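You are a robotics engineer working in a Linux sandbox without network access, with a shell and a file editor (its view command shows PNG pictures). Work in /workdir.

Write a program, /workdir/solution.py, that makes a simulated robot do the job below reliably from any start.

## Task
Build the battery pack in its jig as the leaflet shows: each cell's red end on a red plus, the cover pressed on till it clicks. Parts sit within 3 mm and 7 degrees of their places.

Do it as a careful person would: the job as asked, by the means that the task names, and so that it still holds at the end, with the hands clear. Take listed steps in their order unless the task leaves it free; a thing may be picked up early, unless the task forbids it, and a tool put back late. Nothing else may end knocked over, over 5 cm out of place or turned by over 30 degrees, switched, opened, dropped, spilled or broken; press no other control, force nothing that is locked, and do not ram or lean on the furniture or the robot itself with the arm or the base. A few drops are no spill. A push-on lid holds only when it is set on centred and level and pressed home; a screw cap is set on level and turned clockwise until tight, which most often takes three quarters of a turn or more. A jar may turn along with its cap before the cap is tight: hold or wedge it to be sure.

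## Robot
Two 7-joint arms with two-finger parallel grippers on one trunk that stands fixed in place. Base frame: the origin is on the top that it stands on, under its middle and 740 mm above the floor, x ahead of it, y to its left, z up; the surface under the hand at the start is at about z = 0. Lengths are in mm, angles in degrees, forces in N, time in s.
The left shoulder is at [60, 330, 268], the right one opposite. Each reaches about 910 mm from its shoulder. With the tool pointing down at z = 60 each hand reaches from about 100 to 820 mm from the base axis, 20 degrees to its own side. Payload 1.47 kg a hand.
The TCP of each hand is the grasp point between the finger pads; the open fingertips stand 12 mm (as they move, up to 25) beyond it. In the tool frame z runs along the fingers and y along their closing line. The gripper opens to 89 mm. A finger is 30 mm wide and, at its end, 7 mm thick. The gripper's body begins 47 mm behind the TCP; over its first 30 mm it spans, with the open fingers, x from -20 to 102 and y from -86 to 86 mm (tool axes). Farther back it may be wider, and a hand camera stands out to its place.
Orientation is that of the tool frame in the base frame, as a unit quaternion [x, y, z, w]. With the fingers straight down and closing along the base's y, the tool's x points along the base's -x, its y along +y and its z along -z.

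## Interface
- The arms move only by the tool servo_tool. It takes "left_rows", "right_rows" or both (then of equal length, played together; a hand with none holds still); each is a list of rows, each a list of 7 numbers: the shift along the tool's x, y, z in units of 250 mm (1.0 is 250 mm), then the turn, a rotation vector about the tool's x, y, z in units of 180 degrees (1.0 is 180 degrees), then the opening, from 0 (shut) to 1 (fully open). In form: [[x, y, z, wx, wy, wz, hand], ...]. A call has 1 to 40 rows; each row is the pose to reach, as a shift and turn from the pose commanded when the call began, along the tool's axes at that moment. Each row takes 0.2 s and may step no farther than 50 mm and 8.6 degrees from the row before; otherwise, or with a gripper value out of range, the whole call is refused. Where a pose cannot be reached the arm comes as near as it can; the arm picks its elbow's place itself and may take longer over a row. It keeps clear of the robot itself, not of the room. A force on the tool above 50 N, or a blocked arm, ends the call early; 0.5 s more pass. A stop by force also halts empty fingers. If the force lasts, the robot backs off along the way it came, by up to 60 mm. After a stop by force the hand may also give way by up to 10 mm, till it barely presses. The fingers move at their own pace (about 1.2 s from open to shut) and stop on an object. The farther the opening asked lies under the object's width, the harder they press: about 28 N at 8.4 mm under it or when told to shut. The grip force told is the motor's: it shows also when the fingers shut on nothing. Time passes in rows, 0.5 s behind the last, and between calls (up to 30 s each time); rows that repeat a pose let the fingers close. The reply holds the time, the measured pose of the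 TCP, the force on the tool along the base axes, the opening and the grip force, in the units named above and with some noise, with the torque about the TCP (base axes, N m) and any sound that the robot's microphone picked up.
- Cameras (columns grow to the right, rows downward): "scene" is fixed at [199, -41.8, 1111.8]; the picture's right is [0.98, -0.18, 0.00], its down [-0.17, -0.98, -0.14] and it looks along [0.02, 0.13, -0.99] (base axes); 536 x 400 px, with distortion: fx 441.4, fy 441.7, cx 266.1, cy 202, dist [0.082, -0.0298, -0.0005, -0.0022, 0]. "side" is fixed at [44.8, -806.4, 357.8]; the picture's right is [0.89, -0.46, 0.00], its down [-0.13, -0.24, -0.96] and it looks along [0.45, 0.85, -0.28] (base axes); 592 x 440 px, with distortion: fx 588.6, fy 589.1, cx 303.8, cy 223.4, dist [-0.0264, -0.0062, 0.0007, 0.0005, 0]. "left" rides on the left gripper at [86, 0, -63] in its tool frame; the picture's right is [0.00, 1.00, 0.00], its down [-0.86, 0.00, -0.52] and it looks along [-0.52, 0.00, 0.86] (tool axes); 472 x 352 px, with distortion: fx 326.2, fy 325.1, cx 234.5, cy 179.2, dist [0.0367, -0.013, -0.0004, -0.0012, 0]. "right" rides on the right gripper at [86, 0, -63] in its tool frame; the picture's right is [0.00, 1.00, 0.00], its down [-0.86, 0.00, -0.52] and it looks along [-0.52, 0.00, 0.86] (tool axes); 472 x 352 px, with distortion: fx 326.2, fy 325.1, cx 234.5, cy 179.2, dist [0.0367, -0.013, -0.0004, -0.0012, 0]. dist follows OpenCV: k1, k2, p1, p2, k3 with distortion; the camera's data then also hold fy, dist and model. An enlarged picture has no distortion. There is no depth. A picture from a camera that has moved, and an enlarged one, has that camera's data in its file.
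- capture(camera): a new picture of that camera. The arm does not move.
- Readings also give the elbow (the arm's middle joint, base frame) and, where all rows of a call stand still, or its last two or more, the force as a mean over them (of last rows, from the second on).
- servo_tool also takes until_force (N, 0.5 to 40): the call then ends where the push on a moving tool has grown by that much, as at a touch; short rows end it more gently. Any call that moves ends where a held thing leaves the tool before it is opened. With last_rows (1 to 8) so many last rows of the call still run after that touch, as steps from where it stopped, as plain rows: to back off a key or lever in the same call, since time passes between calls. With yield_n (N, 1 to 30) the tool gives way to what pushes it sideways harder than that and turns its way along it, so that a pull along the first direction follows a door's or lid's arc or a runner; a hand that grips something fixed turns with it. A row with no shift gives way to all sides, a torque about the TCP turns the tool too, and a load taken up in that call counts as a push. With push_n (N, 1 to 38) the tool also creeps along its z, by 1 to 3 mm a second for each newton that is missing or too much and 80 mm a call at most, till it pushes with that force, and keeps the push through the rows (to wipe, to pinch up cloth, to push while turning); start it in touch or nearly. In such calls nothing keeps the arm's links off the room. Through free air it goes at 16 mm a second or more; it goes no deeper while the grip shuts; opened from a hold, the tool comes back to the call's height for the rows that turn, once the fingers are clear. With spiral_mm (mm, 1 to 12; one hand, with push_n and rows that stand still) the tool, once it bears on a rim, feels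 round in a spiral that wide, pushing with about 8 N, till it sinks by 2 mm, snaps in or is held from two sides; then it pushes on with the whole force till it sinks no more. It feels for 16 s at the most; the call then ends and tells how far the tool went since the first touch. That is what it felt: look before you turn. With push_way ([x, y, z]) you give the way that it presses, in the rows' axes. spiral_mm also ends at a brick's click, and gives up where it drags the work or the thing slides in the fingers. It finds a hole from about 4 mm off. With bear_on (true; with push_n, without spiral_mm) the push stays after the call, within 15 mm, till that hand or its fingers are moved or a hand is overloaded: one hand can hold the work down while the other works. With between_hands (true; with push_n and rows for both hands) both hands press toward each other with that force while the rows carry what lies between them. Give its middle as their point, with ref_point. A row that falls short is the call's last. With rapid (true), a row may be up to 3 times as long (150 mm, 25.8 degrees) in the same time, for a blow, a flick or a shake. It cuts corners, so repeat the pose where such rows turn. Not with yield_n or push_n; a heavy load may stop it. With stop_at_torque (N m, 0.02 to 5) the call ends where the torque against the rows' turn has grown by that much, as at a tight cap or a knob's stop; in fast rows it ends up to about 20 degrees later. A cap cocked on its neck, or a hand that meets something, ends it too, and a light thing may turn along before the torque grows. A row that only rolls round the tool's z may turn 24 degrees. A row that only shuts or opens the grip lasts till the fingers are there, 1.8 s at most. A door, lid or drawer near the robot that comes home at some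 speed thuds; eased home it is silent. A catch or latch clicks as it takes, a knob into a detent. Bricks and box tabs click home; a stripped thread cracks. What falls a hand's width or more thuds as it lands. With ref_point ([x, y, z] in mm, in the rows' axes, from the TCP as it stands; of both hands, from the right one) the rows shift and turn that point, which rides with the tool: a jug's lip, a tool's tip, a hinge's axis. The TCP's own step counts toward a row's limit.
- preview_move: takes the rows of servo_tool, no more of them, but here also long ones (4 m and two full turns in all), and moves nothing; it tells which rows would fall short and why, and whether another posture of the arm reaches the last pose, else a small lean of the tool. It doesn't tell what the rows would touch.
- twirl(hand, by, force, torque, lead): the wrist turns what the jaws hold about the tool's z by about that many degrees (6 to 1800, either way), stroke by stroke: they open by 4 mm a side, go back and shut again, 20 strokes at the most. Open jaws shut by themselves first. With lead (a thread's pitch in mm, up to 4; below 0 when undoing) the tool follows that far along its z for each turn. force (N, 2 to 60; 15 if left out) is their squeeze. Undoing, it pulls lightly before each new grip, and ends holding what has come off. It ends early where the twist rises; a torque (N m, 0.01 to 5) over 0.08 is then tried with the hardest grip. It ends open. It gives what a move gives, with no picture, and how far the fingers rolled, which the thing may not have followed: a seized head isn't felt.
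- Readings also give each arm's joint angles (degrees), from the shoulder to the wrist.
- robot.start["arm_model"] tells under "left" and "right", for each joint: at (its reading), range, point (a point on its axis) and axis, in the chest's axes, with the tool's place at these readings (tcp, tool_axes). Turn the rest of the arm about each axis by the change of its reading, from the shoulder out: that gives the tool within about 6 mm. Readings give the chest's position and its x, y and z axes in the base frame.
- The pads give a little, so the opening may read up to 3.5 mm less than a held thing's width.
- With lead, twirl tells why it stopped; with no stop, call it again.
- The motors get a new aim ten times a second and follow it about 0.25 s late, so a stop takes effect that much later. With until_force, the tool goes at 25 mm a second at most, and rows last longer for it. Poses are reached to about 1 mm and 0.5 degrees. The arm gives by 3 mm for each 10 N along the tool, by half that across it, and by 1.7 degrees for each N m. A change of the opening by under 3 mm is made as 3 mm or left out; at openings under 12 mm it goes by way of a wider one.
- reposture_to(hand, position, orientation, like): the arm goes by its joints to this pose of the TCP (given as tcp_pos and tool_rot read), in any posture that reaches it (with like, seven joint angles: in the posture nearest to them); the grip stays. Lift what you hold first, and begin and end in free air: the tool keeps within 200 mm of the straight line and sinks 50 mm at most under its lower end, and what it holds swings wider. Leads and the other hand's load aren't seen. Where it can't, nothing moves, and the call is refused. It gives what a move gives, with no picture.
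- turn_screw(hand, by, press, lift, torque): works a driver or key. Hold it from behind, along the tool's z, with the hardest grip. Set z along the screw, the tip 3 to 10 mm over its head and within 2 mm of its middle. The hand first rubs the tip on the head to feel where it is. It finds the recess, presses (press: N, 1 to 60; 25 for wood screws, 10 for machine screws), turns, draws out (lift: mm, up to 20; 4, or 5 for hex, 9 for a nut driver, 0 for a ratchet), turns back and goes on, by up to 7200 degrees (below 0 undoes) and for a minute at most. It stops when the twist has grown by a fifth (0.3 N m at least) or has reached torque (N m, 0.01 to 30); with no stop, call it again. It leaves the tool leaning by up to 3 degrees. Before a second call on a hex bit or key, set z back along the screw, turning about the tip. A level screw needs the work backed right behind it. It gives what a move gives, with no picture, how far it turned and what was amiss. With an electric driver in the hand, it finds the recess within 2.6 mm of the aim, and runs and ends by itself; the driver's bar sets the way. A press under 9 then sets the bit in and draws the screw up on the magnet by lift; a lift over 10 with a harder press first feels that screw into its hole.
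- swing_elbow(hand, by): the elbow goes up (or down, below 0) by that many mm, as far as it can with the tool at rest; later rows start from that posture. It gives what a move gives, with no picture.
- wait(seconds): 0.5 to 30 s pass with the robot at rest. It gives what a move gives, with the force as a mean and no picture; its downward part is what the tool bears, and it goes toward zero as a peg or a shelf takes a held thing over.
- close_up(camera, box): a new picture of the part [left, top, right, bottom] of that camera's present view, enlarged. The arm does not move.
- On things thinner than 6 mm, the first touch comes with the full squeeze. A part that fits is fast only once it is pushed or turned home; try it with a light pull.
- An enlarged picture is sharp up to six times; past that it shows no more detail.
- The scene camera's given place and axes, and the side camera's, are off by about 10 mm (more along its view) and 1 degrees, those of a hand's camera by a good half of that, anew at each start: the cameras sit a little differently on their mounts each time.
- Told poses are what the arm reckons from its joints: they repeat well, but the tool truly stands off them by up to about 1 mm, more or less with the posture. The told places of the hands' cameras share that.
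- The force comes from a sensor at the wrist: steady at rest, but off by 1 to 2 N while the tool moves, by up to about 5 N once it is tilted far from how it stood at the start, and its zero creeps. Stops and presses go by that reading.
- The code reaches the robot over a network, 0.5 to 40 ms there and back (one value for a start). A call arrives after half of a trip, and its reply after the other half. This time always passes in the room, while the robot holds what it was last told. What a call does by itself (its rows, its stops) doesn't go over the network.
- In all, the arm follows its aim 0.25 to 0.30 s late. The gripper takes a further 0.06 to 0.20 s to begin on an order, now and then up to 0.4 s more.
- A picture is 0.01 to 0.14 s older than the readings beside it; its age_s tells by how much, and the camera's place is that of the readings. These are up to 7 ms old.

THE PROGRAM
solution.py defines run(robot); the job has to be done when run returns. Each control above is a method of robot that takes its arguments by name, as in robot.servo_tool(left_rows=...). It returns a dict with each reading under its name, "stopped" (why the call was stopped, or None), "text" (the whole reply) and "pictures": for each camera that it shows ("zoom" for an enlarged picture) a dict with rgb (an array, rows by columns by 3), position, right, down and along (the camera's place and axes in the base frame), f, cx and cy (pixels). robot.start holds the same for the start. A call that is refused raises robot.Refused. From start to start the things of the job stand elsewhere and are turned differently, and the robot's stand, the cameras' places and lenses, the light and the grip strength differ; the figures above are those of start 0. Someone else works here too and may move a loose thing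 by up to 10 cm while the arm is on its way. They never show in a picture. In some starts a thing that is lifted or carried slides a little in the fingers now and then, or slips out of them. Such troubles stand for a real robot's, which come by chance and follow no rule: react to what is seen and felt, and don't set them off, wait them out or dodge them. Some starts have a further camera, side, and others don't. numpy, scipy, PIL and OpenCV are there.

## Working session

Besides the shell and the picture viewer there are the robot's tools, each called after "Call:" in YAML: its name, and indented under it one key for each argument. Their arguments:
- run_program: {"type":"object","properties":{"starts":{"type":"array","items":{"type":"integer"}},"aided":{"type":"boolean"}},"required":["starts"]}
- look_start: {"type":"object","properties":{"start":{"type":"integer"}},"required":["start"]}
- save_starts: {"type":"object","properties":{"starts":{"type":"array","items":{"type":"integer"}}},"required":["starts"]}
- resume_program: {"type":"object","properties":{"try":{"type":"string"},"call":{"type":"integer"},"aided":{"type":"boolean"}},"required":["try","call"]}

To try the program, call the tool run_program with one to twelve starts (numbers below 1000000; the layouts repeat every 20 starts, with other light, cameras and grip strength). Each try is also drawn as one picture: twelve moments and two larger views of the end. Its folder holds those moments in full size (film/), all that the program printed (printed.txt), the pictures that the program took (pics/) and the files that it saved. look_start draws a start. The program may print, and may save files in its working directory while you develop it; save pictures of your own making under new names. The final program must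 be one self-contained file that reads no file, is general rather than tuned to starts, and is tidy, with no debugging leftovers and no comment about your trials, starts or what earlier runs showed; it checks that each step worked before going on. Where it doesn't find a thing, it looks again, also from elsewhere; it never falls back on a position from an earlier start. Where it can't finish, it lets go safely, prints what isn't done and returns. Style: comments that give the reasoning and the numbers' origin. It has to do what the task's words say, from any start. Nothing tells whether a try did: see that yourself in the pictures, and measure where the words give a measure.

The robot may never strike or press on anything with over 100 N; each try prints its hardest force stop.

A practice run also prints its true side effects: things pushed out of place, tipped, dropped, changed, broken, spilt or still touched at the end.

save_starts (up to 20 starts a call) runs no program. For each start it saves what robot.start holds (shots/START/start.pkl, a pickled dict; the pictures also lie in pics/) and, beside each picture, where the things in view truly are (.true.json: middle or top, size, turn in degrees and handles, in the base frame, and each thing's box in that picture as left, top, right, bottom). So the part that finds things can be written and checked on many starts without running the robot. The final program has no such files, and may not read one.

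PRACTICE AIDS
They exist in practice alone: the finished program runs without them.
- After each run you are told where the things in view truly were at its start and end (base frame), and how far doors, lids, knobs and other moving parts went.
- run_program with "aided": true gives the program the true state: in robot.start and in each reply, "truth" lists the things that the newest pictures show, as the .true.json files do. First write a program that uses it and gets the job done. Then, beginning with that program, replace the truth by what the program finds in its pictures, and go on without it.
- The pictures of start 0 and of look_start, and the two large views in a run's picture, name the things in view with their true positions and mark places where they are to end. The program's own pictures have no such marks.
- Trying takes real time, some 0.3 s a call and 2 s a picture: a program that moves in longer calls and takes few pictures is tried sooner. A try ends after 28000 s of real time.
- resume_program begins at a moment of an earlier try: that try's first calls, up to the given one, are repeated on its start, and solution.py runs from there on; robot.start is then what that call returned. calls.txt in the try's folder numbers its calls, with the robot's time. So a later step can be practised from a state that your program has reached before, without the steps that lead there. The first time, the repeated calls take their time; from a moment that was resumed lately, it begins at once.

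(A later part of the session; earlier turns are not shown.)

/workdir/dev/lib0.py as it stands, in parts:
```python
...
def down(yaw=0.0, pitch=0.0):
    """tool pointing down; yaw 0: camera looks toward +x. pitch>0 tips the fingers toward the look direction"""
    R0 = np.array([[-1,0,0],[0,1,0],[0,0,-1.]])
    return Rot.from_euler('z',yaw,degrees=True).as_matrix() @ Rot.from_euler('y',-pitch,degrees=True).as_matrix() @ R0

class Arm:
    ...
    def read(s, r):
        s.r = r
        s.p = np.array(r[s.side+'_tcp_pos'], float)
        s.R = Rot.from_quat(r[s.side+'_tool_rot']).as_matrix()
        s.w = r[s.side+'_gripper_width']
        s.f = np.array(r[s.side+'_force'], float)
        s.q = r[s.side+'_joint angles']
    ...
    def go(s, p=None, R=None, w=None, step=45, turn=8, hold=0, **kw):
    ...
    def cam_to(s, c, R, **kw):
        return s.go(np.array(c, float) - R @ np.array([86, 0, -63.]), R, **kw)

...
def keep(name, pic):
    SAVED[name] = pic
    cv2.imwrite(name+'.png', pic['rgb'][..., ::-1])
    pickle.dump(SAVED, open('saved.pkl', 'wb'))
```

View /workdir/pics/leaf.png

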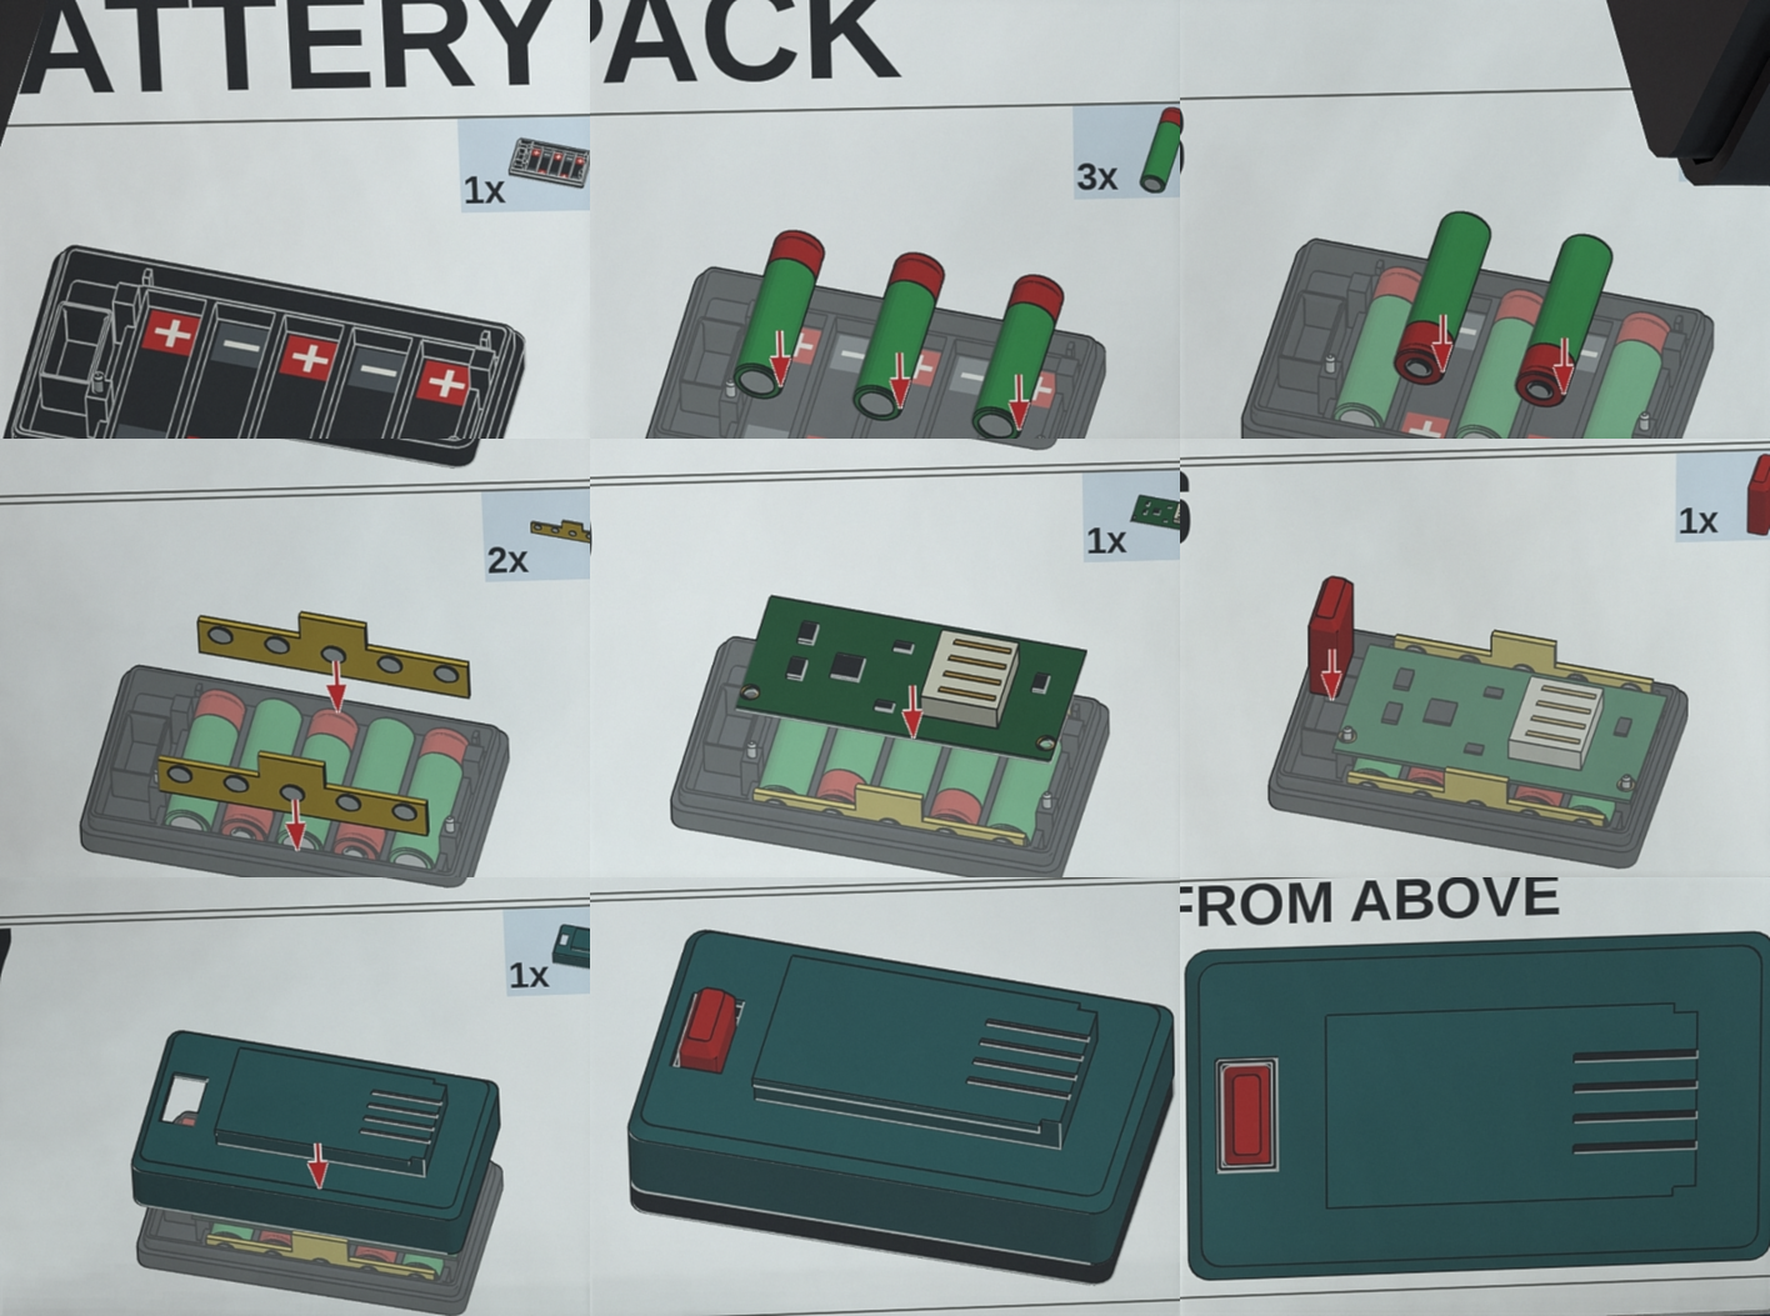

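```bash
cd /workdir; cat >> dev/lib0.py <<'EOF'
def proj(pic, P):
    d = np.array(P, float)-pic['position']
    z = d@pic['along']
    return pic['cx']+pic['f']*(d@pic['right'])/z, pic['cy']+pic['f']*(d@pic['down'])/z
def zoom_at(robot, cam, u, v, hw, name):
    hh = hw*352/472
    u = min(max(u,hw),472-hw); v=min(max(v,hh),352-hh)
    r = robot.close_up(camera=cam, box=[int(u-hw), int(v-hh), int(u+hw), int(v+hh)])
    p = r['pictures']['zoom']; 
    keep(name, p)
    return p
def view(A, P, dist, yaw, pitch, name, hw, tiles=None):
    R = down(yaw, pitch)
    along = R@np.array([-0.52,0,0.857]); dn = R@np.array([-0.857,0,-0.52])
    d = along - 0.1*dn; d/=np.linalg.norm(d)
    A.cam_to(np.array(P)-dist*d, R, hold=1)
    r = A.robot.capture(camera=A.side); pic = r['pictures'][A.side]
    pic['tcp']=A.p.copy(); pic['R']=A.R.copy()
    keep(name, pic)
    for i,T in enumerate(tiles or [P]):
        u,v = proj(pic,T)
        z=zoom_at(A.robot, A.side, u, v, hw, f'{name}_{i}')
EOF
cat > dev/e3.py <<'EOF'
def run(robot):
    L, Rr = Arm(robot,'left'), Arm(robot,'right')
    L.go((400,400,330), down(0,0))
    c = np.array([308,-76,22.]); a=math.radians(-81); ex=np.array([math.cos(a),math.sin(a),0]); ey=np.array([-math.sin(a),math.cos(a),0])
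    tiles=[c+sx*40*ex+sy*20*ey for sx in (-1,1) for sy in (-1,1)]
    Rr.go((330,-100,300), down(9,0))
    view(Rr, c, 200, 9, -25, 'top', 80, tiles)
    view(Rr, c, 200, 9, 10, 'front', 80, tiles)
    view(Rr, c, 200, 54, 10, 'd54', 80, tiles)
    view(Rr, c, 200, 99, 10, 'd99', 80, tiles)
    view(Rr, c, 200, 144, 10, 'd144', 80, tiles)
    view(Rr, c, 200, 189, 0, 'back', 80, tiles)
EOF
cat dev/lib0.py dev/e3.py > solution.py
cat > dev/mont.py <<'EOF'
import sys,glob
from PIL import Image
def last(): return sorted(glob.glob('/workdir/runs/*'))[-1]
def mont(files,cols,out='/workdir/pics/m.png',scale=1,gamma=1):
    ims=[Image.open(f).convert('RGB') for f in files]
    w=max(i.width for i in ims);h=max(i.height for i in ims)
    W=Image.new('RGB',(w*cols,h*((len(ims)+cols-1)//cols)))
    for k,i in enumerate(ims): W.paste(i,(w*(k%cols),h*(k//cols)))
    if gamma!=1: W=W.point(lambda v:255*(v/255)**gamma)
    if scale!=1: W=W.resize((int(W.width*scale),int(W.height*scale)),Image.LANCZOS)
    W.save(out)
if __name__=='__main__':
    d=sys.argv[1]; d=last() if d=='-' else glob.glob(f'/workdir/runs/{d}*')[0]
    cols=int(sys.argv[2]); scale=float(sys.argv[3]); g=float(sys.argv[4])
    fs=[]
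    for n in sys.argv[5:]: fs+=sorted(glob.glob(f'{d}/{n}.png'))
    mont(fs,cols,scale=scale,gamma=g); print([f.split('/')[-1] for f in fs])
EOF
```

```text
(no output)
```

Call:
run_program:
  starts: [3]
  aided: true

```text
start 3: the program ran to its end; ended at 12 s after 38 calls; force stops 0; side effects: none; picture: runs/004_start3/film.png
truly, at the start (base frame, mm): battery cell middle [292.0, 216.0, 15.0], turned -81.0 degrees; battery cell middle [298.0, 184.0, 15.0], turned -81.0 degrees; battery cell middle [303.0, 151.0, 15.0], turned -81.0 degrees; battery cell middle [308.0, 118.0, 15.0], turned -81.0 degrees; battery cell middle [313.0, 86.0, 15.0], turned -81.0 degrees; contact strip middle [392.0, 130.0, 20.0], turned -81.0 degrees; contact strip middle [432.0, 136.0, 20.0], turned -81.0 degrees; circuit board middle [433.0, -169.0, 7.0], turned -97.0 degrees; release button middle [175.0, -184.0, 23.0], turned 78.0 degrees; battery cover middle [232.0, -395.0, 21.0], turned 76.0 degrees; battery lower shell middle [308.0, -76.0, 22.0], turned -81.0 degrees; battery leaflet middle [608.0, 34.0, 133.0], turned -84.0 degrees
truly, at the end (base frame, mm): battery cell middle [292.0, 216.0, 15.0], turned -81.0 degrees; battery cell middle [298.0, 184.0, 15.0], turned -81.0 degrees; battery cell middle [303.0, 151.0, 15.0], turned -81.0 degrees; battery cell middle [308.0, 118.0, 15.0], turned -81.0 degrees; battery cell middle [313.0, 86.0, 15.0], turned -81.0 degrees; contact strip middle [392.0, 130.0, 20.0], turned -81.0 degrees; contact strip middle [432.0, 136.0, 20.0], turned -81.0 degrees; circuit board middle [433.0, -169.0, 7.0], turned -97.0 degrees; release button middle [175.0, -184.0, 23.0], turned 78.0 degrees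; battery cover middle [232.0, -395.0, 21.0], turned 76.0 degrees; battery lower shell middle [308.0, -76.0, 22.0], turned -81.0 degrees; battery leaflet middle [608.0, 34.0, 133.0], turned -84.0 degrees
left to [400. 400. 330.] at [400.5 310.5 317.1] f [-0.1  0.1  0.1] w 88.8 q [35.1, -30.2, -24.6, 127.5, -12.2, 80.6, -164.5] stopped in row 4 (left hand): the arm was blocked; the commanded pose is now the measured one
right to [ 330. -100.  300.] at [ 329.8 -100.5  299.2] f [-0.1  0.   0.2] w 88.8 q [48.1, -24.5, -6.4, 128.7, -2.7, 75.6, -145.9] None
right to [356.8 -68.3 128.5] at [355.9 -68.6 128. ] f [-0.3  0.4  0. ] w 88.8 q [46.5, 11.0, -11.6, 119.8, 13.3, 72.8, -160.8] None
right to [287.6 -79.2 137.6] at [287.8 -79.7 137.1] f [0.  0.3 0.4] w 88.8 q [49.4, -23.0, 1.3, 157.9, -10.0, 38.2, -130.9] None
right to [295.9 -92.7 137.6] at [295.8 -93.6 137.6] f [0.  0.1 0.1] w 88.8 q [71.0, -28.8, -29.0, 160.2, -20.1, 37.1, -175.2] None
right to [311.2 -96.4 137.6] at [307.9 -95.7 137.6] f [0.  0.1 0. ] w 88.8 q [134.1, -115.6, -64.0, 147.9, -83.5, 115.4, -175.4] None
right to [324.7 -88.1 137.6] at [307.9 -95.  138.8] f [0.1 0.1 0. ] w 88.8 q [134.3, -115.3, -63.7, 147.8, -83.3, 115.3, -175.1] None
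right to [308.2 -76.  139.5] at [307.2 -94.  138.7] f [-0.1  0.4  0.5] w 88.8 q [135.2, -115.6, -63.5, 147.6, -83.5, 116.1, -175.4] None
```

```bash
cd /workdir; python3 dev/mont.py - 3 1.2 0.6 top front d54 d99 d144 back
```

```text
['top.png', 'front.png', 'd54.png', 'd99.png', 'd144.png', 'back.png']
```

View /workdir/pics/m.png

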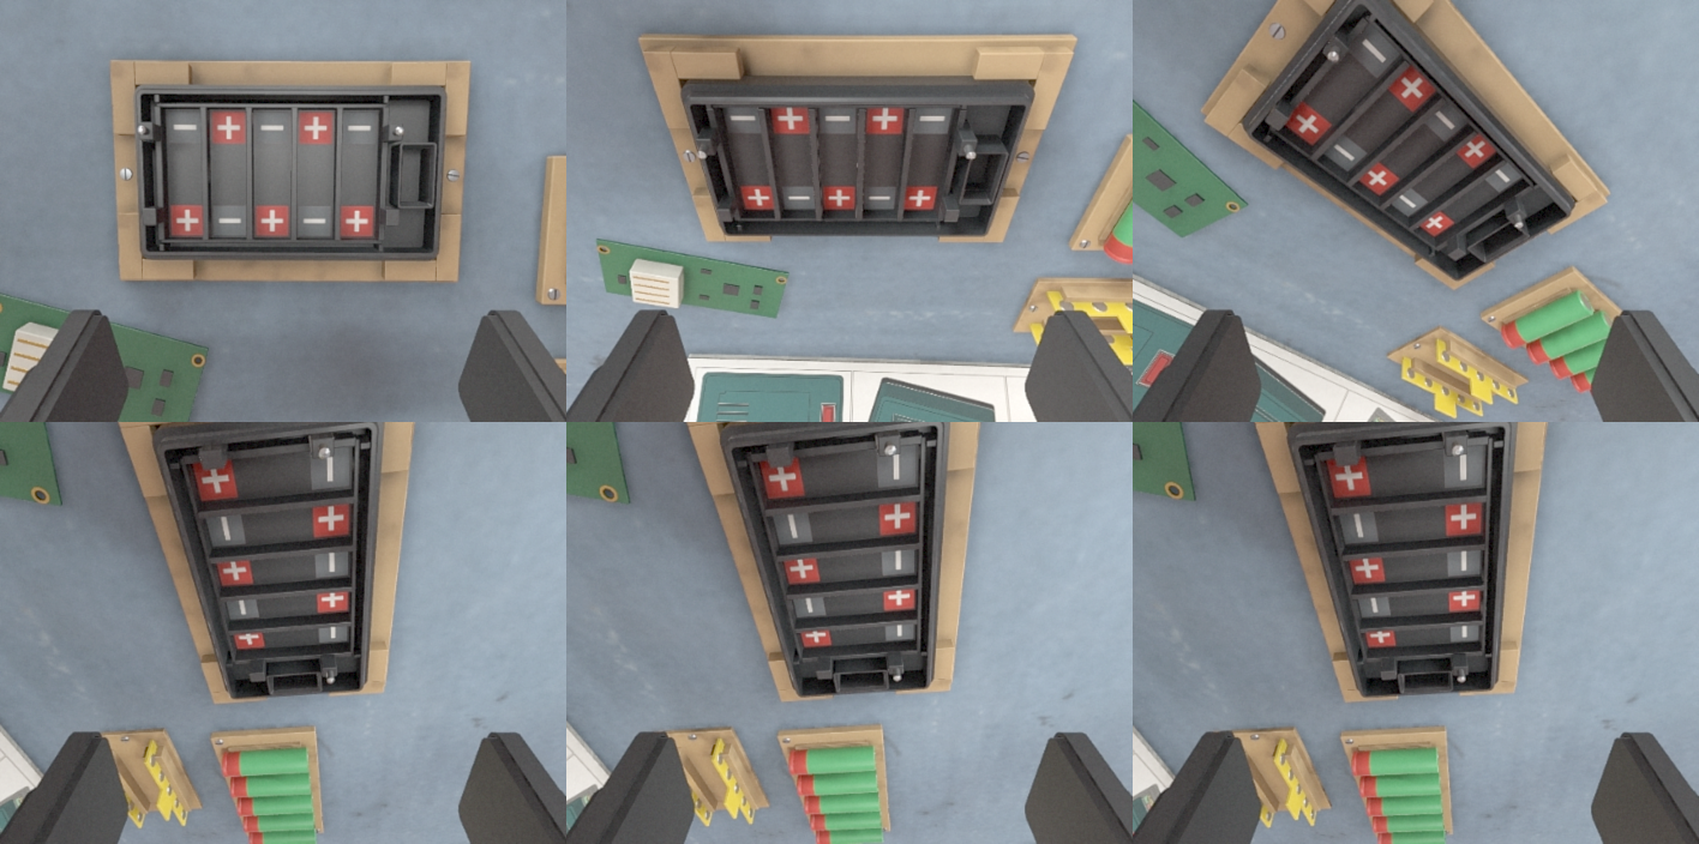

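```bash
cd /workdir; python3 dev/mont.py - 2 1.7 0.5 top_2 top_0 top_3 top_1
```

```text
['top_2.png', 'top_0.png', 'top_3.png', 'top_1.png']
```

View /workdir/pics/m.png

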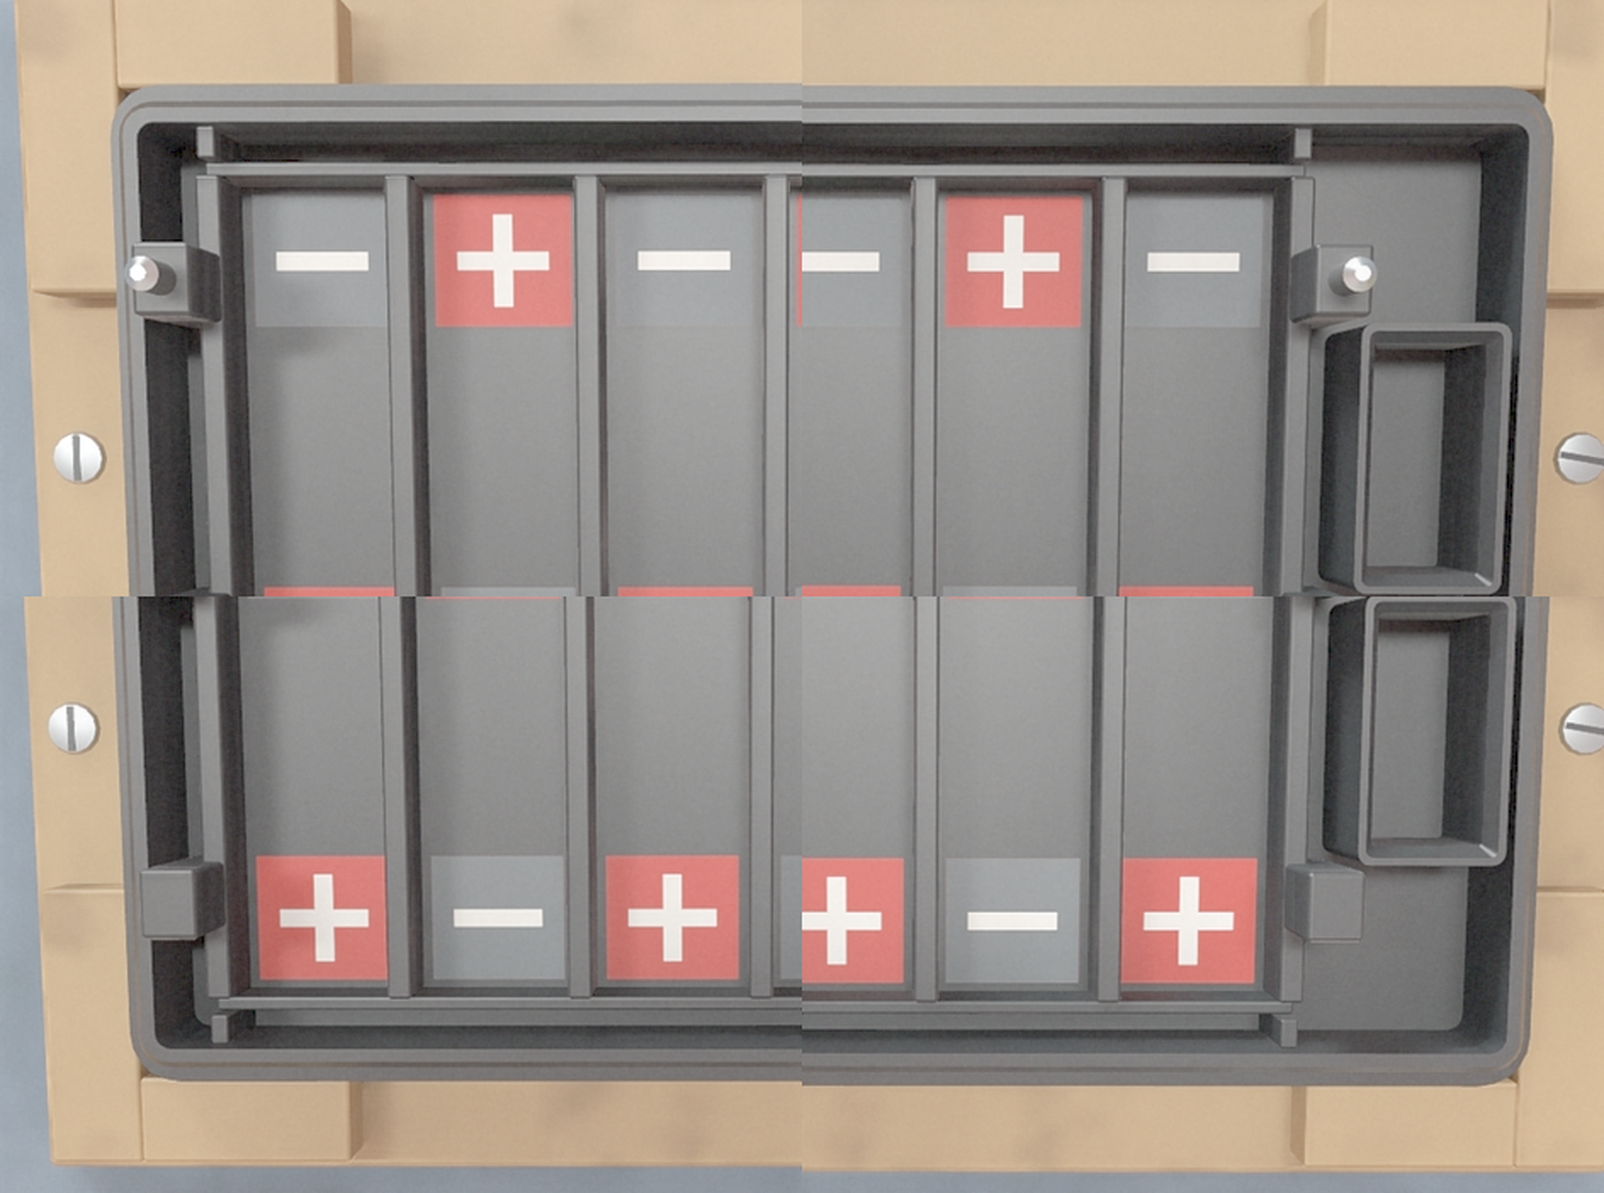

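```bash
cd /workdir; python3 dev/mont.py - 2 1.6 0.5 front_3 front_1 d54_2 d54_1
```

```text
['front_3.png', 'front_1.png', 'd54_2.png', 'd54_1.png']
```

View /workdir/pics/m.png

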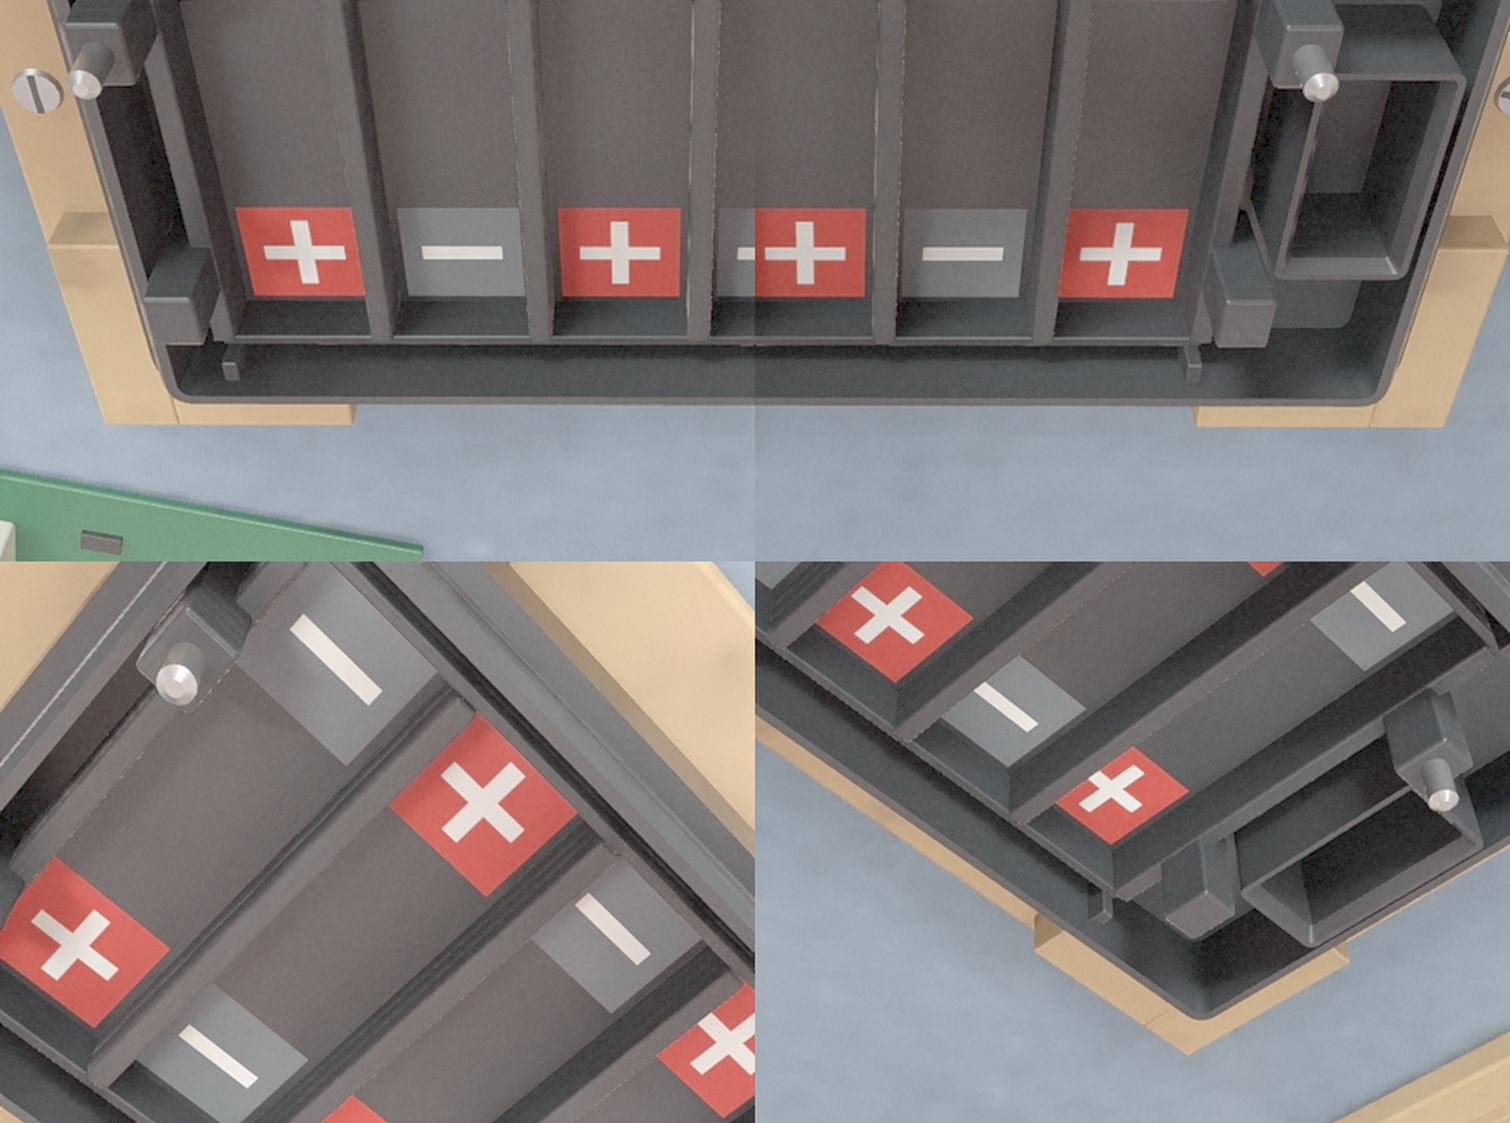

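```bash
cd /workdir; cat > dev/kin.py <<'EOF'
import numpy as np, pickle
from scipy.spatial.transform import Rotation as Rot
class Kin:
    def __init__(s,start,side):
        m=start['arm_model'][side]; s.at=np.array(m['at']); s.rng=np.array(m['range']); s.o=np.array(start['chest position'])
        s.pt=np.array(m['point']); s.ax=np.array(m['axis']); s.ax/=np.linalg.norm(s.ax,axis=1)[:,None]
        s.tcp=np.array(m['tcp']); s.T=np.array(m['tool_axes']).T
    def fk(s,q,all=False):
        R=np.eye(3); t=np.zeros(3); P=[];A=[]
        for i in range(7):
            P.append(R@s.pt[i]+t+s.o); A.append(R@s.ax[i])
            r=Rot.from_rotvec(s.ax[i]*(q[i]-s.at[i]),degrees=True).as_matrix()
            t=R@(s.pt[i]-r@s.pt[i])+t; R=R@r
        p=R@s.tcp+t+s.o
        return (p,R@s.T,np.array(P),np.array(A)) if all else (p,R@s.T)
if __name__=='__main__':
    np.set_printoptions(precision=2,suppress=True,linewidth=150)
    for k in range(20):
        d=pickle.load(open(f'shots/{k}/start.pkl','rb'))
        print(k,d['left_joint angles'],d['right_joint angles'],d['chest position'],d['arm_model']['left']['point'][0])
    for k in (0,7):
      d=pickle.load(open(f'shots/{k}/start.pkl','rb'))
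      for side in ('left','right'):
        K=Kin(d,side); p,R,P,A=K.fk(np.zeros(7),True); print(side,p,R.ravel()); print(np.c_[P,A])
EOF
python3 dev/kin.py; head -c 1500 runs/004_start3/calls.txt | head -5
```

```text
0 [-45.4, -20.9, 14.0, 122.9, 5.2, 77.6, 146.7] [104.6, -38.0, -89.0, 111.2, -39.8, 73.9, -151.1] [-0.0, 0.0, 267.8] [60.0, 330.0, 0.0]
1 [-24.9, -16.4, 12.6, 118.8, 3.6, 77.3, 166.4] [36.1, -9.2, 4.0, 114.5, 0.7, 74.7, -140.0] [0.0, 0.1, 267.9] [60.0, 330.0, 0.0]
2 [-58.0, -35.4, 46.8, 130.0, 25.7, 77.2, 157.0] [12.8, 15.3, 24.2, 96.8, -6.6, 69.3, -141.5] [-0.2, 0.1, 268.1] [60.0, 330.0, 0.0]
3 [39.0, -26.0, -18.6, 127.5, -8.2, 77.5, -156.0] [46.4, -14.3, -7.9, 115.7, -2.0, 78.6, -140.8] [-0.2, 0.2, 267.9] [60.0, 330.0, 0.0]
4 [30.7, -32.1, -14.6, 125.2, -7.7, 86.1, -161.3] [27.8, -1.8, 4.0, 115.0, 0.1, 66.7, -148.3] [-0.2, -0.0, 268.2] [60.0, 330.0, 0.0]
5 [-35.5, -20.4, 9.3, 127.9, 3.4, 72.2, 152.2] [43.1, 2.0, 4.5, 101.7, -0.2, 76.3, -132.3] [0.1, -0.0, 268.1] [60.0, 330.0, 0.0]
6 [-10.6, -2.5, 4.4, 110.9, 0.2, 71.6, 173.8] [27.8, -2.0, 3.8, 114.7, 0.2, 67.4, -148.4] [0.0, -0.1, 268.0] [60.0, 330.0, 0.0]
7 [-56.9, -40.0, 50.5, 130.9, 30.4, 78.9, 159.6] [36.3, -11.5, 2.5, 118.1, 0.6, 73.4, -141.5] [-0.0, 0.0, 268.2] [60.0, 330.0, 0.0]
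8 [-64.6, -27.4, 50.4, 124.3, 21.5, 75.0, 156.6] [14.5, 11.6, 22.8, 100.3, -4.8, 69.1, -141.3] [0.1, 0.2, 268.0] [60.0, 330.0, 0.0]
9 [40.7, -22.4, -32.9, 132.2, -13.0, 67.4, -165.2] [25.8, 4.4, 11.3, 102.3, -0.9, 73.4, -142.7] [0.0, -0.1, 268.0] [60.0, 330.0, 0.0]
10 [-90.3, -68.5, 53.8, 130.7, 49.8, 100.3, 128.2] [43.3, -17.6, -6.7, 115.3, -2.0, 82.2, -142.8] [0.0, -0.1, 268.2] [60.0, 330.0, 0.0]
11 [-67.2, -13.4, 50.6, 121.5, 11.2, 67.5, 158.3] [26.3, 5.8, 12.1, 93.1, -1.2, 81.2, -141.5] [0.0, 0.1, 268.1] [60.0, 330.0, 0.0]
12 [25.6, -30.7, -17.9, 129.9, -9.2, 79.7, -168.3] [43.3, -17.8, -6.8, 117.8, -2.1, 79.9, -142.8] [0.2, -0.0, 267.9] [60.0, 330.0, 0.0]
13 [-47.1, -9.5, 32.8, 112.1, 5.3, 76.0, 164.2] [35.8, -6.5, 6.1, 113.1, 0.7, 73.3, -138.5] [-0.1, -0.0, 268.0] [60.0, 330.0, 0.0]
14 [47.9, -36.0, -27.6, 131.3, -15.9, 81.8, -152.7] [51.4, 0.6, -17.9, 110.8, 0.3, 68.8, -146.4] [0.1, -0.0, 267.9] [60.0, 330.0, 0.0]
15 [26.7, -22.9, -7.8, 126.7, -3.1, 76.0, -159.7] [62.0, -20.9, -22.6, 118.0, -7.9, 81.4, -138.1] [-0.2, 0.1, 267.9] [60.0, 330.0, 0.0]
16 [-60.1, -19.6, 32.9, 121.5, 10.8, 75.4, 148.5] [27.2, 7.2, 12.2, 98.7, -1.6, 74.3, -140.3] [-0.2, -0.1, 267.7] [60.0, 330.0, 0.0]
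17 [25.8, -33.4, -12.2, 130.0, -6.7, 82.9, -163.6] [61.8, -20.7, -22.3, 115.7, -7.7, 83.5, -138.3] [-0.1, -0.0, 268.1] [60.0, 330.0, 0.0]
18 [51.4, -18.5, -39.2, 127.2, -12.5, 68.0, -161.6] [37.5, -11.5, 1.4, 110.7, 0.4, 80.7, -141.0] [0.0, -0.1, 268.0] [60.0, 330.0, 0.0]
19 [-34.6, -11.1, 11.1, 112.9, 2.2, 78.0, 155.8] [6.9, 21.5, 45.7, 90.6, -15.8, 74.5, -125.2] [0.0, 0.1, 268.1] [60.0, 330.0, 0.0]
left [ -41.15  329.94 1150.1 ] [-1.  0. -0. -0. -1. -0. -0. -0.  1.]
[[  60.    330.    267.8     0.      0.     -1.  ]
 [  60.    330.    267.8    -0.      1.      0.  ]
 [  60.05  329.99  560.78   -0.     -0.     -1.  ]
 [ 112.48  330.02  560.82   -0.      1.      0.  ]
 [  34.95  329.96  903.31   -0.      0.     -1.  ]
 [  34.95  329.96  903.31   -0.      1.     -0.  ]
 [ -41.11  329.95 1000.3     0.      0.     -1.  ]]
right [ -41.18 -329.94 1150.13] [-1.  0. -0. -0. -1.  0. -0.  0.  1.]
[[  60.   -330.    267.8     0.      0.      1.  ]
 [  60.   -330.    267.8    -0.      1.      0.  ]
 [  59.99 -330.02  560.82   -0.      0.      1.  ]
 [ 112.47 -330.03  560.86    0.      1.     -0.  ]
 [  34.93 -330.03  903.36   -0.      0.      1.  ]
 [  34.93 -330.03  903.36   -0.      1.     -0.  ]
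 [ -41.12 -329.98 1000.33   -0.      0.      1.  ]]
left [ -41.06  329.96 1150.45] [-1. -0. -0.  0. -1.  0. -0.  0.  1.]
[[  60.    330.    268.2     0.      0.     -1.  ]
 [  60.    330.    268.2    -0.      1.      0.  ]
 [  60.02  329.99  561.16    0.     -0.     -1.  ]
 [ 112.53  329.97  561.19   -0.      1.     -0.  ]
 [  35.03  329.97  903.68    0.     -0.     -1.  ]
 [  35.03  329.97  903.68   -0.      1.      0.  ]
 [ -40.97  329.93 1000.65    0.     -0.     -1.  ]]
right [ -41.06 -330.13 1150.46] [-1. -0. -0.  0. -1. -0. -0. -0.  1.]
[[  60.   -330.    268.2     0.      0.      1.  ]
 [  60.   -330.    268.2     0.      1.      0.  ]
 [  59.97 -330.02  561.27   -0.     -0.      1.  ]
 [ 112.5  -330.02  561.22    0.      1.      0.  ]
 [  34.99 -330.04  903.73   -0.     -0.      1.  ]
 [  34.99 -330.04  903.73    0.      1.     -0.  ]
 [ -41.01 -330.05 1000.66   -0.     -0.      1.  ]]
1 1.2 s servo_tool
2 2.2 s servo_tool
3 3.8 s servo_tool
4 3.8 s capture
5 3.9 s close_up
```

```bash
cd /workdir; cat > dev/ik0.py <<'EOF'
def rz(a):
    c,s=math.cos(math.radians(a)),math.sin(math.radians(a)); return np.array([[c,-s,0],[s,c,0],[0,0,1.]])
def ry(a):
    c,s=math.cos(math.radians(a)),math.sin(math.radians(a)); return np.array([[c,0,s],[0,1.,0],[-s,0,c]])
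def wrap(a): return (a+180)%360-180
E0=np.array([52.5,0,293.]); F0=np.array([-77.5,0,342.5]); H0=np.array([-76.1,0,246.8]); T0=np.diag([-1.,-1,1])
LIM=np.array([[-175,175],[-116,118],[-175,175],[-3,181],[-175,175],[-95,178],[-175,175.]])
def shoulder(side): return np.array([60,330. if side=='left' else -330.,268])
def sgn(side): return np.array([-1,1,-1,1,-1,1,-1.]) if side=='left' else np.ones(7)
def fk(side,q):
    q=np.array(q)*sgn(side); S=shoulder(side)
    R3=rz(q[0])@ry(q[1])@rz(q[2]); E=S+R3@E0; R4=R3@ry(q[3]); W=E+R4@F0
    R6=R4@rz(q[4])@ry(q[5]); return W+R6@H0, R6@rz(q[6])@T0, E, W
def frame(a,b):
    a=a/np.linalg.norm(a); n=np.cross(a,b); n/=np.linalg.norm(n); return np.c_[a,n,np.cross(a,n)]
def ik(side,p,R,q7s=range(-170,171,5)):
    out=[]; S=shoulder(side); le,lf=np.linalg.norm(E0),np.linalg.norm(F0)
    straight=math.degrees(math.atan2(E0[0],E0[2])-math.atan2(F0[0],F0[2]))
    for q7 in q7s:
        R6=R@T0@rz(-q7); v=p-R6@H0-S; d=np.linalg.norm(v); c=(d*d-le*le-lf*lf)/(2*le*lf)
        if abs(c)>1: continue
        q4=straight+math.degrees(math.acos(c)); W3=E0+ry(q4)@F0; f3=ry(q4)[:,2]
        cb=f3@W3/d; sb=math.sqrt(1-cb*cb); u=v/d; a=R6[:,1]; ap=a-(a@u)*u; n=np.linalg.norm(ap)
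        k=-cb*(a@u)/(sb*n+1e-12)
        if abs(k)>1: continue
        for s in (1,-1):
            f=cb*u+sb*(k*ap/n+s*math.sqrt(1-k*k)*np.cross(u,ap/n))
            R3=frame(u,f)@frame(W3,f3).T; M=(R3@ry(q4)).T@R6
            q5=math.degrees(math.atan2(-M[0,1],M[1,1])); q6=math.degrees(math.atan2(-M[2,0],M[2,2]))
            q2=math.degrees(math.acos(np.clip(R3[2,2],-1,1))); q1=math.degrees(math.atan2(R3[1,2],R3[0,2])); q3=math.degrees(math.atan2(R3[2,1],-R3[2,0]))
            for t in ((q1,q2,q3),(wrap(q1+180),-q2,wrap(q3+180))):
                q=np.array([*t,q4,q5,q6,q7])
                if (q>LIM[:,0]).all() and (q<LIM[:,1]).all(): out.append(q*sgn(side))
    return out
def margin(q): return min((q-LIM[:,0]).min(),(LIM[:,1]-q).min())
def best_q(side,p,R,near=None):
    qs=ik(side,p,R)
    if not qs: return None
    def sc(q):
        E=fk(side,q)[2]
        return min(margin(q),25)*4+E[2]*0.3-(0.15*np.abs(q-near).sum() if near is not None else 0)
    return max(qs,key=sc)
def jump(A,p,R,q=None):
    p=np.array(p,float)
    if q is None: q=best_q(A.side,p,R,np.array(A.q))
    if q is None: print('no ik',p); return False
    t0=A.r['time']
    try:
        r=A.robot.reposture_to(hand=A.side,position=[float(v) for v in p],orientation=[float(v) for v in Rot.from_matrix(R).as_quat()],like=[float(v) for v in q])
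    except A.robot.Refused as e:
        print('refused',np.round(p),np.round(q),e); return False
    A.read(r); A.cp,A.cR=p.copy(),R.copy()
    print(A.side,'jump',np.round(p,1),'err',np.round(A.p-p,1),'want',np.round(q),'got',np.round(A.q),'dt',round(r['time']-t0,1),r['stopped'])
    return True
def view(A, P, dist, yaw, pitch, name, hw, tiles=None):
    R = down(yaw, pitch)
    along = R@np.array([-0.52,0,0.857]); dn = R@np.array([-0.857,0,-0.52])
    d = along - 0.1*dn; d/=np.linalg.norm(d)
    p=np.array(P)-dist*d-R@np.array([86,0,-63.])
    q=best_q(A.side,p,R,np.array(A.q))
    if q is None: print('no ik',name); return
    if np.abs(q-A.q).max()>50:
        if A.p[2]<280: A.go([A.p[0],A.p[1],290])
        hi=np.array([p[0],p[1],290.]); qs=ik(A.side,hi,R)
        if qs: jump(A,hi,R,min(qs,key=lambda x:np.abs(x-q).sum()))
    if not jump(A,p,R,q): return
    A.read(A.robot.wait(seconds=0.5))
    r = A.robot.capture(camera=A.side); pic = r['pictures'][A.side]
    pic['tcp']=A.p.copy(); pic['R']=A.R.copy()
    keep(name, pic)
    for i,T in enumerate(tiles or [P]):
        u,v = proj(pic,T)
        z=zoom_at(A.robot, A.side, u, v, hw, f'{name}_{i}')
EOF
cat dev/lib0.py dev/ik0.py > /tmp/t.py; cat >> /tmp/t.py <<'EOF'
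np.set_printoptions(precision=0,suppress=True,linewidth=150)
print(fk('left',[-45.4, -20.9, 14.0, 122.9, 5.2, 77.6, 146.7])[0])
for side,p,yaw in [('right',(206,-315,50),105),('right',(232,-395,50),76),('right',(232,-395,50),256),('left',(192,316,30),189),('left',(242,366,30),9),('right',(242,366,30),9),('right',(308,-76,40),99),('right',(308,-76,40),-81)]:
    R=down(yaw); qs=ik(side,np.array(p,float),R); q=best_q(side,np.array(p,float),R)
    print(side,p,yaw,len(qs),q,fk(side,q)[0],fk(side,q)[2],fk(side,q)[3])
EOF
python3 /tmp/t.py
cat > dev/e4.py <<'EOF'
def run(robot):
    L, Rr = Arm(robot,'left'), Arm(robot,'right')
    jump(L,(330,420,560),down(0))
    a=math.radians(-81); ex=np.array([math.cos(a),math.sin(a),0]); ey=np.array([-math.sin(a),math.cos(a),0])
    c=np.array([308,-76,22.]); tiles=[c+sx*40*ex+sy*20*ey for sx in (-1,1) for sy in (-1,1)]
    view(Rr, c, 200, 9, -25, 'top', 80, tiles)
    view(Rr, c, 200, 9, 10, 'front', 80, tiles)
    view(Rr, c, 200, -81, 5, 'd279', 80, tiles)
    view(Rr, c, 200, -171, 5, 'back', 80, tiles)
    view(Rr, c, 200, 99, 5, 'd99', 80, tiles)
    s=np.array([412,133,20.])
    view(Rr, s, 180, 99, -10, 's99', 110)
    view(Rr, s, 180, 9, 15, 's9', 70, [s-30*ex,s+30*ex])
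    k=np.array([303,151,15.])
    view(Rr, k, 200, 9, 10, 'k9', 80,[k-45*ex,k+45*ex])
    view(Rr, k, 200, 99, -10, 'k99', 80,[k-45*ex,k+45*ex])
    b=np.array([433,-169,5.])
    view(Rr, b, 180, -7, -25, 'b0', 70,[b-30*ex,b+30*ex])
    view(Rr, b, 180, -7, 15, 'b1', 70,[b-30*ex,b+30*ex])
    u=np.array([175,-184,23.])
    view(Rr, u, 170, -150, 15, 'u0', 70)
    view(Rr, u, 170, -200, 0, 'u1', 70)
    v=np.array([232,-395,30.])
    view(Rr, v, 230, -194, -20, 'v0', 80,[v-40*ex,v+40*ex])
    view(Rr, v, 230, -194, 10, 'v1', 80,[v-40*ex,v+40*ex])
    view(Rr, v, 230, -120, 10, 'v2', 80,[v-40*ex,v+40*ex])
EOF
cat dev/lib0.py dev/ik0.py dev/e4.py > solution.py
cat > dev/last.sh <<'EOF'
#!/bin/bash
ls -d /workdir/runs/* | sort | tail -${1:-1}
EOF
chmod +x dev/last.sh
```

```text
[389. 509. 314.]
right (206, -315, 50) 105 68 [ 135.   16. -139.  165. -158.  -29. -130.] [ 206. -315.   50.] [  54. -276.  561.] [ 275. -347.  297.]
right (232, -395, 50) 76 78 [-123.   15.  113.  158.  152.  -31.  -60.] [ 232. -395.   50.] [  70. -404.  556.] [ 305. -374.  297.]
right (232, -395, 50) 256 82 [-123.   15.  113.  158.  152.  -31.  120.] [ 232. -395.   50.] [  70. -404.  556.] [ 305. -374.  297.]
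left (192, 316, 30) 189 70 [-124.   12.  141.  168.  160.  -23. -135.] [192. 316.  30.] [ 74. 368. 563.] [254. 271. 277.]
left (242, 366, 30) 9 82 [-97.  12.  96. 158. 151. -26.  35.] [242. 366.  30.] [105. 391. 556.] [310. 333. 277.]
right (242, 366, 30) 9 21 [  77.   71.   -4.   38.    4.   71. -115.] [242. 366.  30.] [131. -44. 314.] [221. 293. 277.]
right (308, -76, 40) 99 90 [ 88.   2. -42. 153.   2.  26. 125.] [308. -76.  40.] [  97. -284.  560.] [ 253. -129.  287.]
right (308, -76, 40) -81 91 [ 88.   2. -42. 153.   2.  26. -55.] [308. -76.  40.] [  97. -284.  560.] [ 253. -129.  287.]
```

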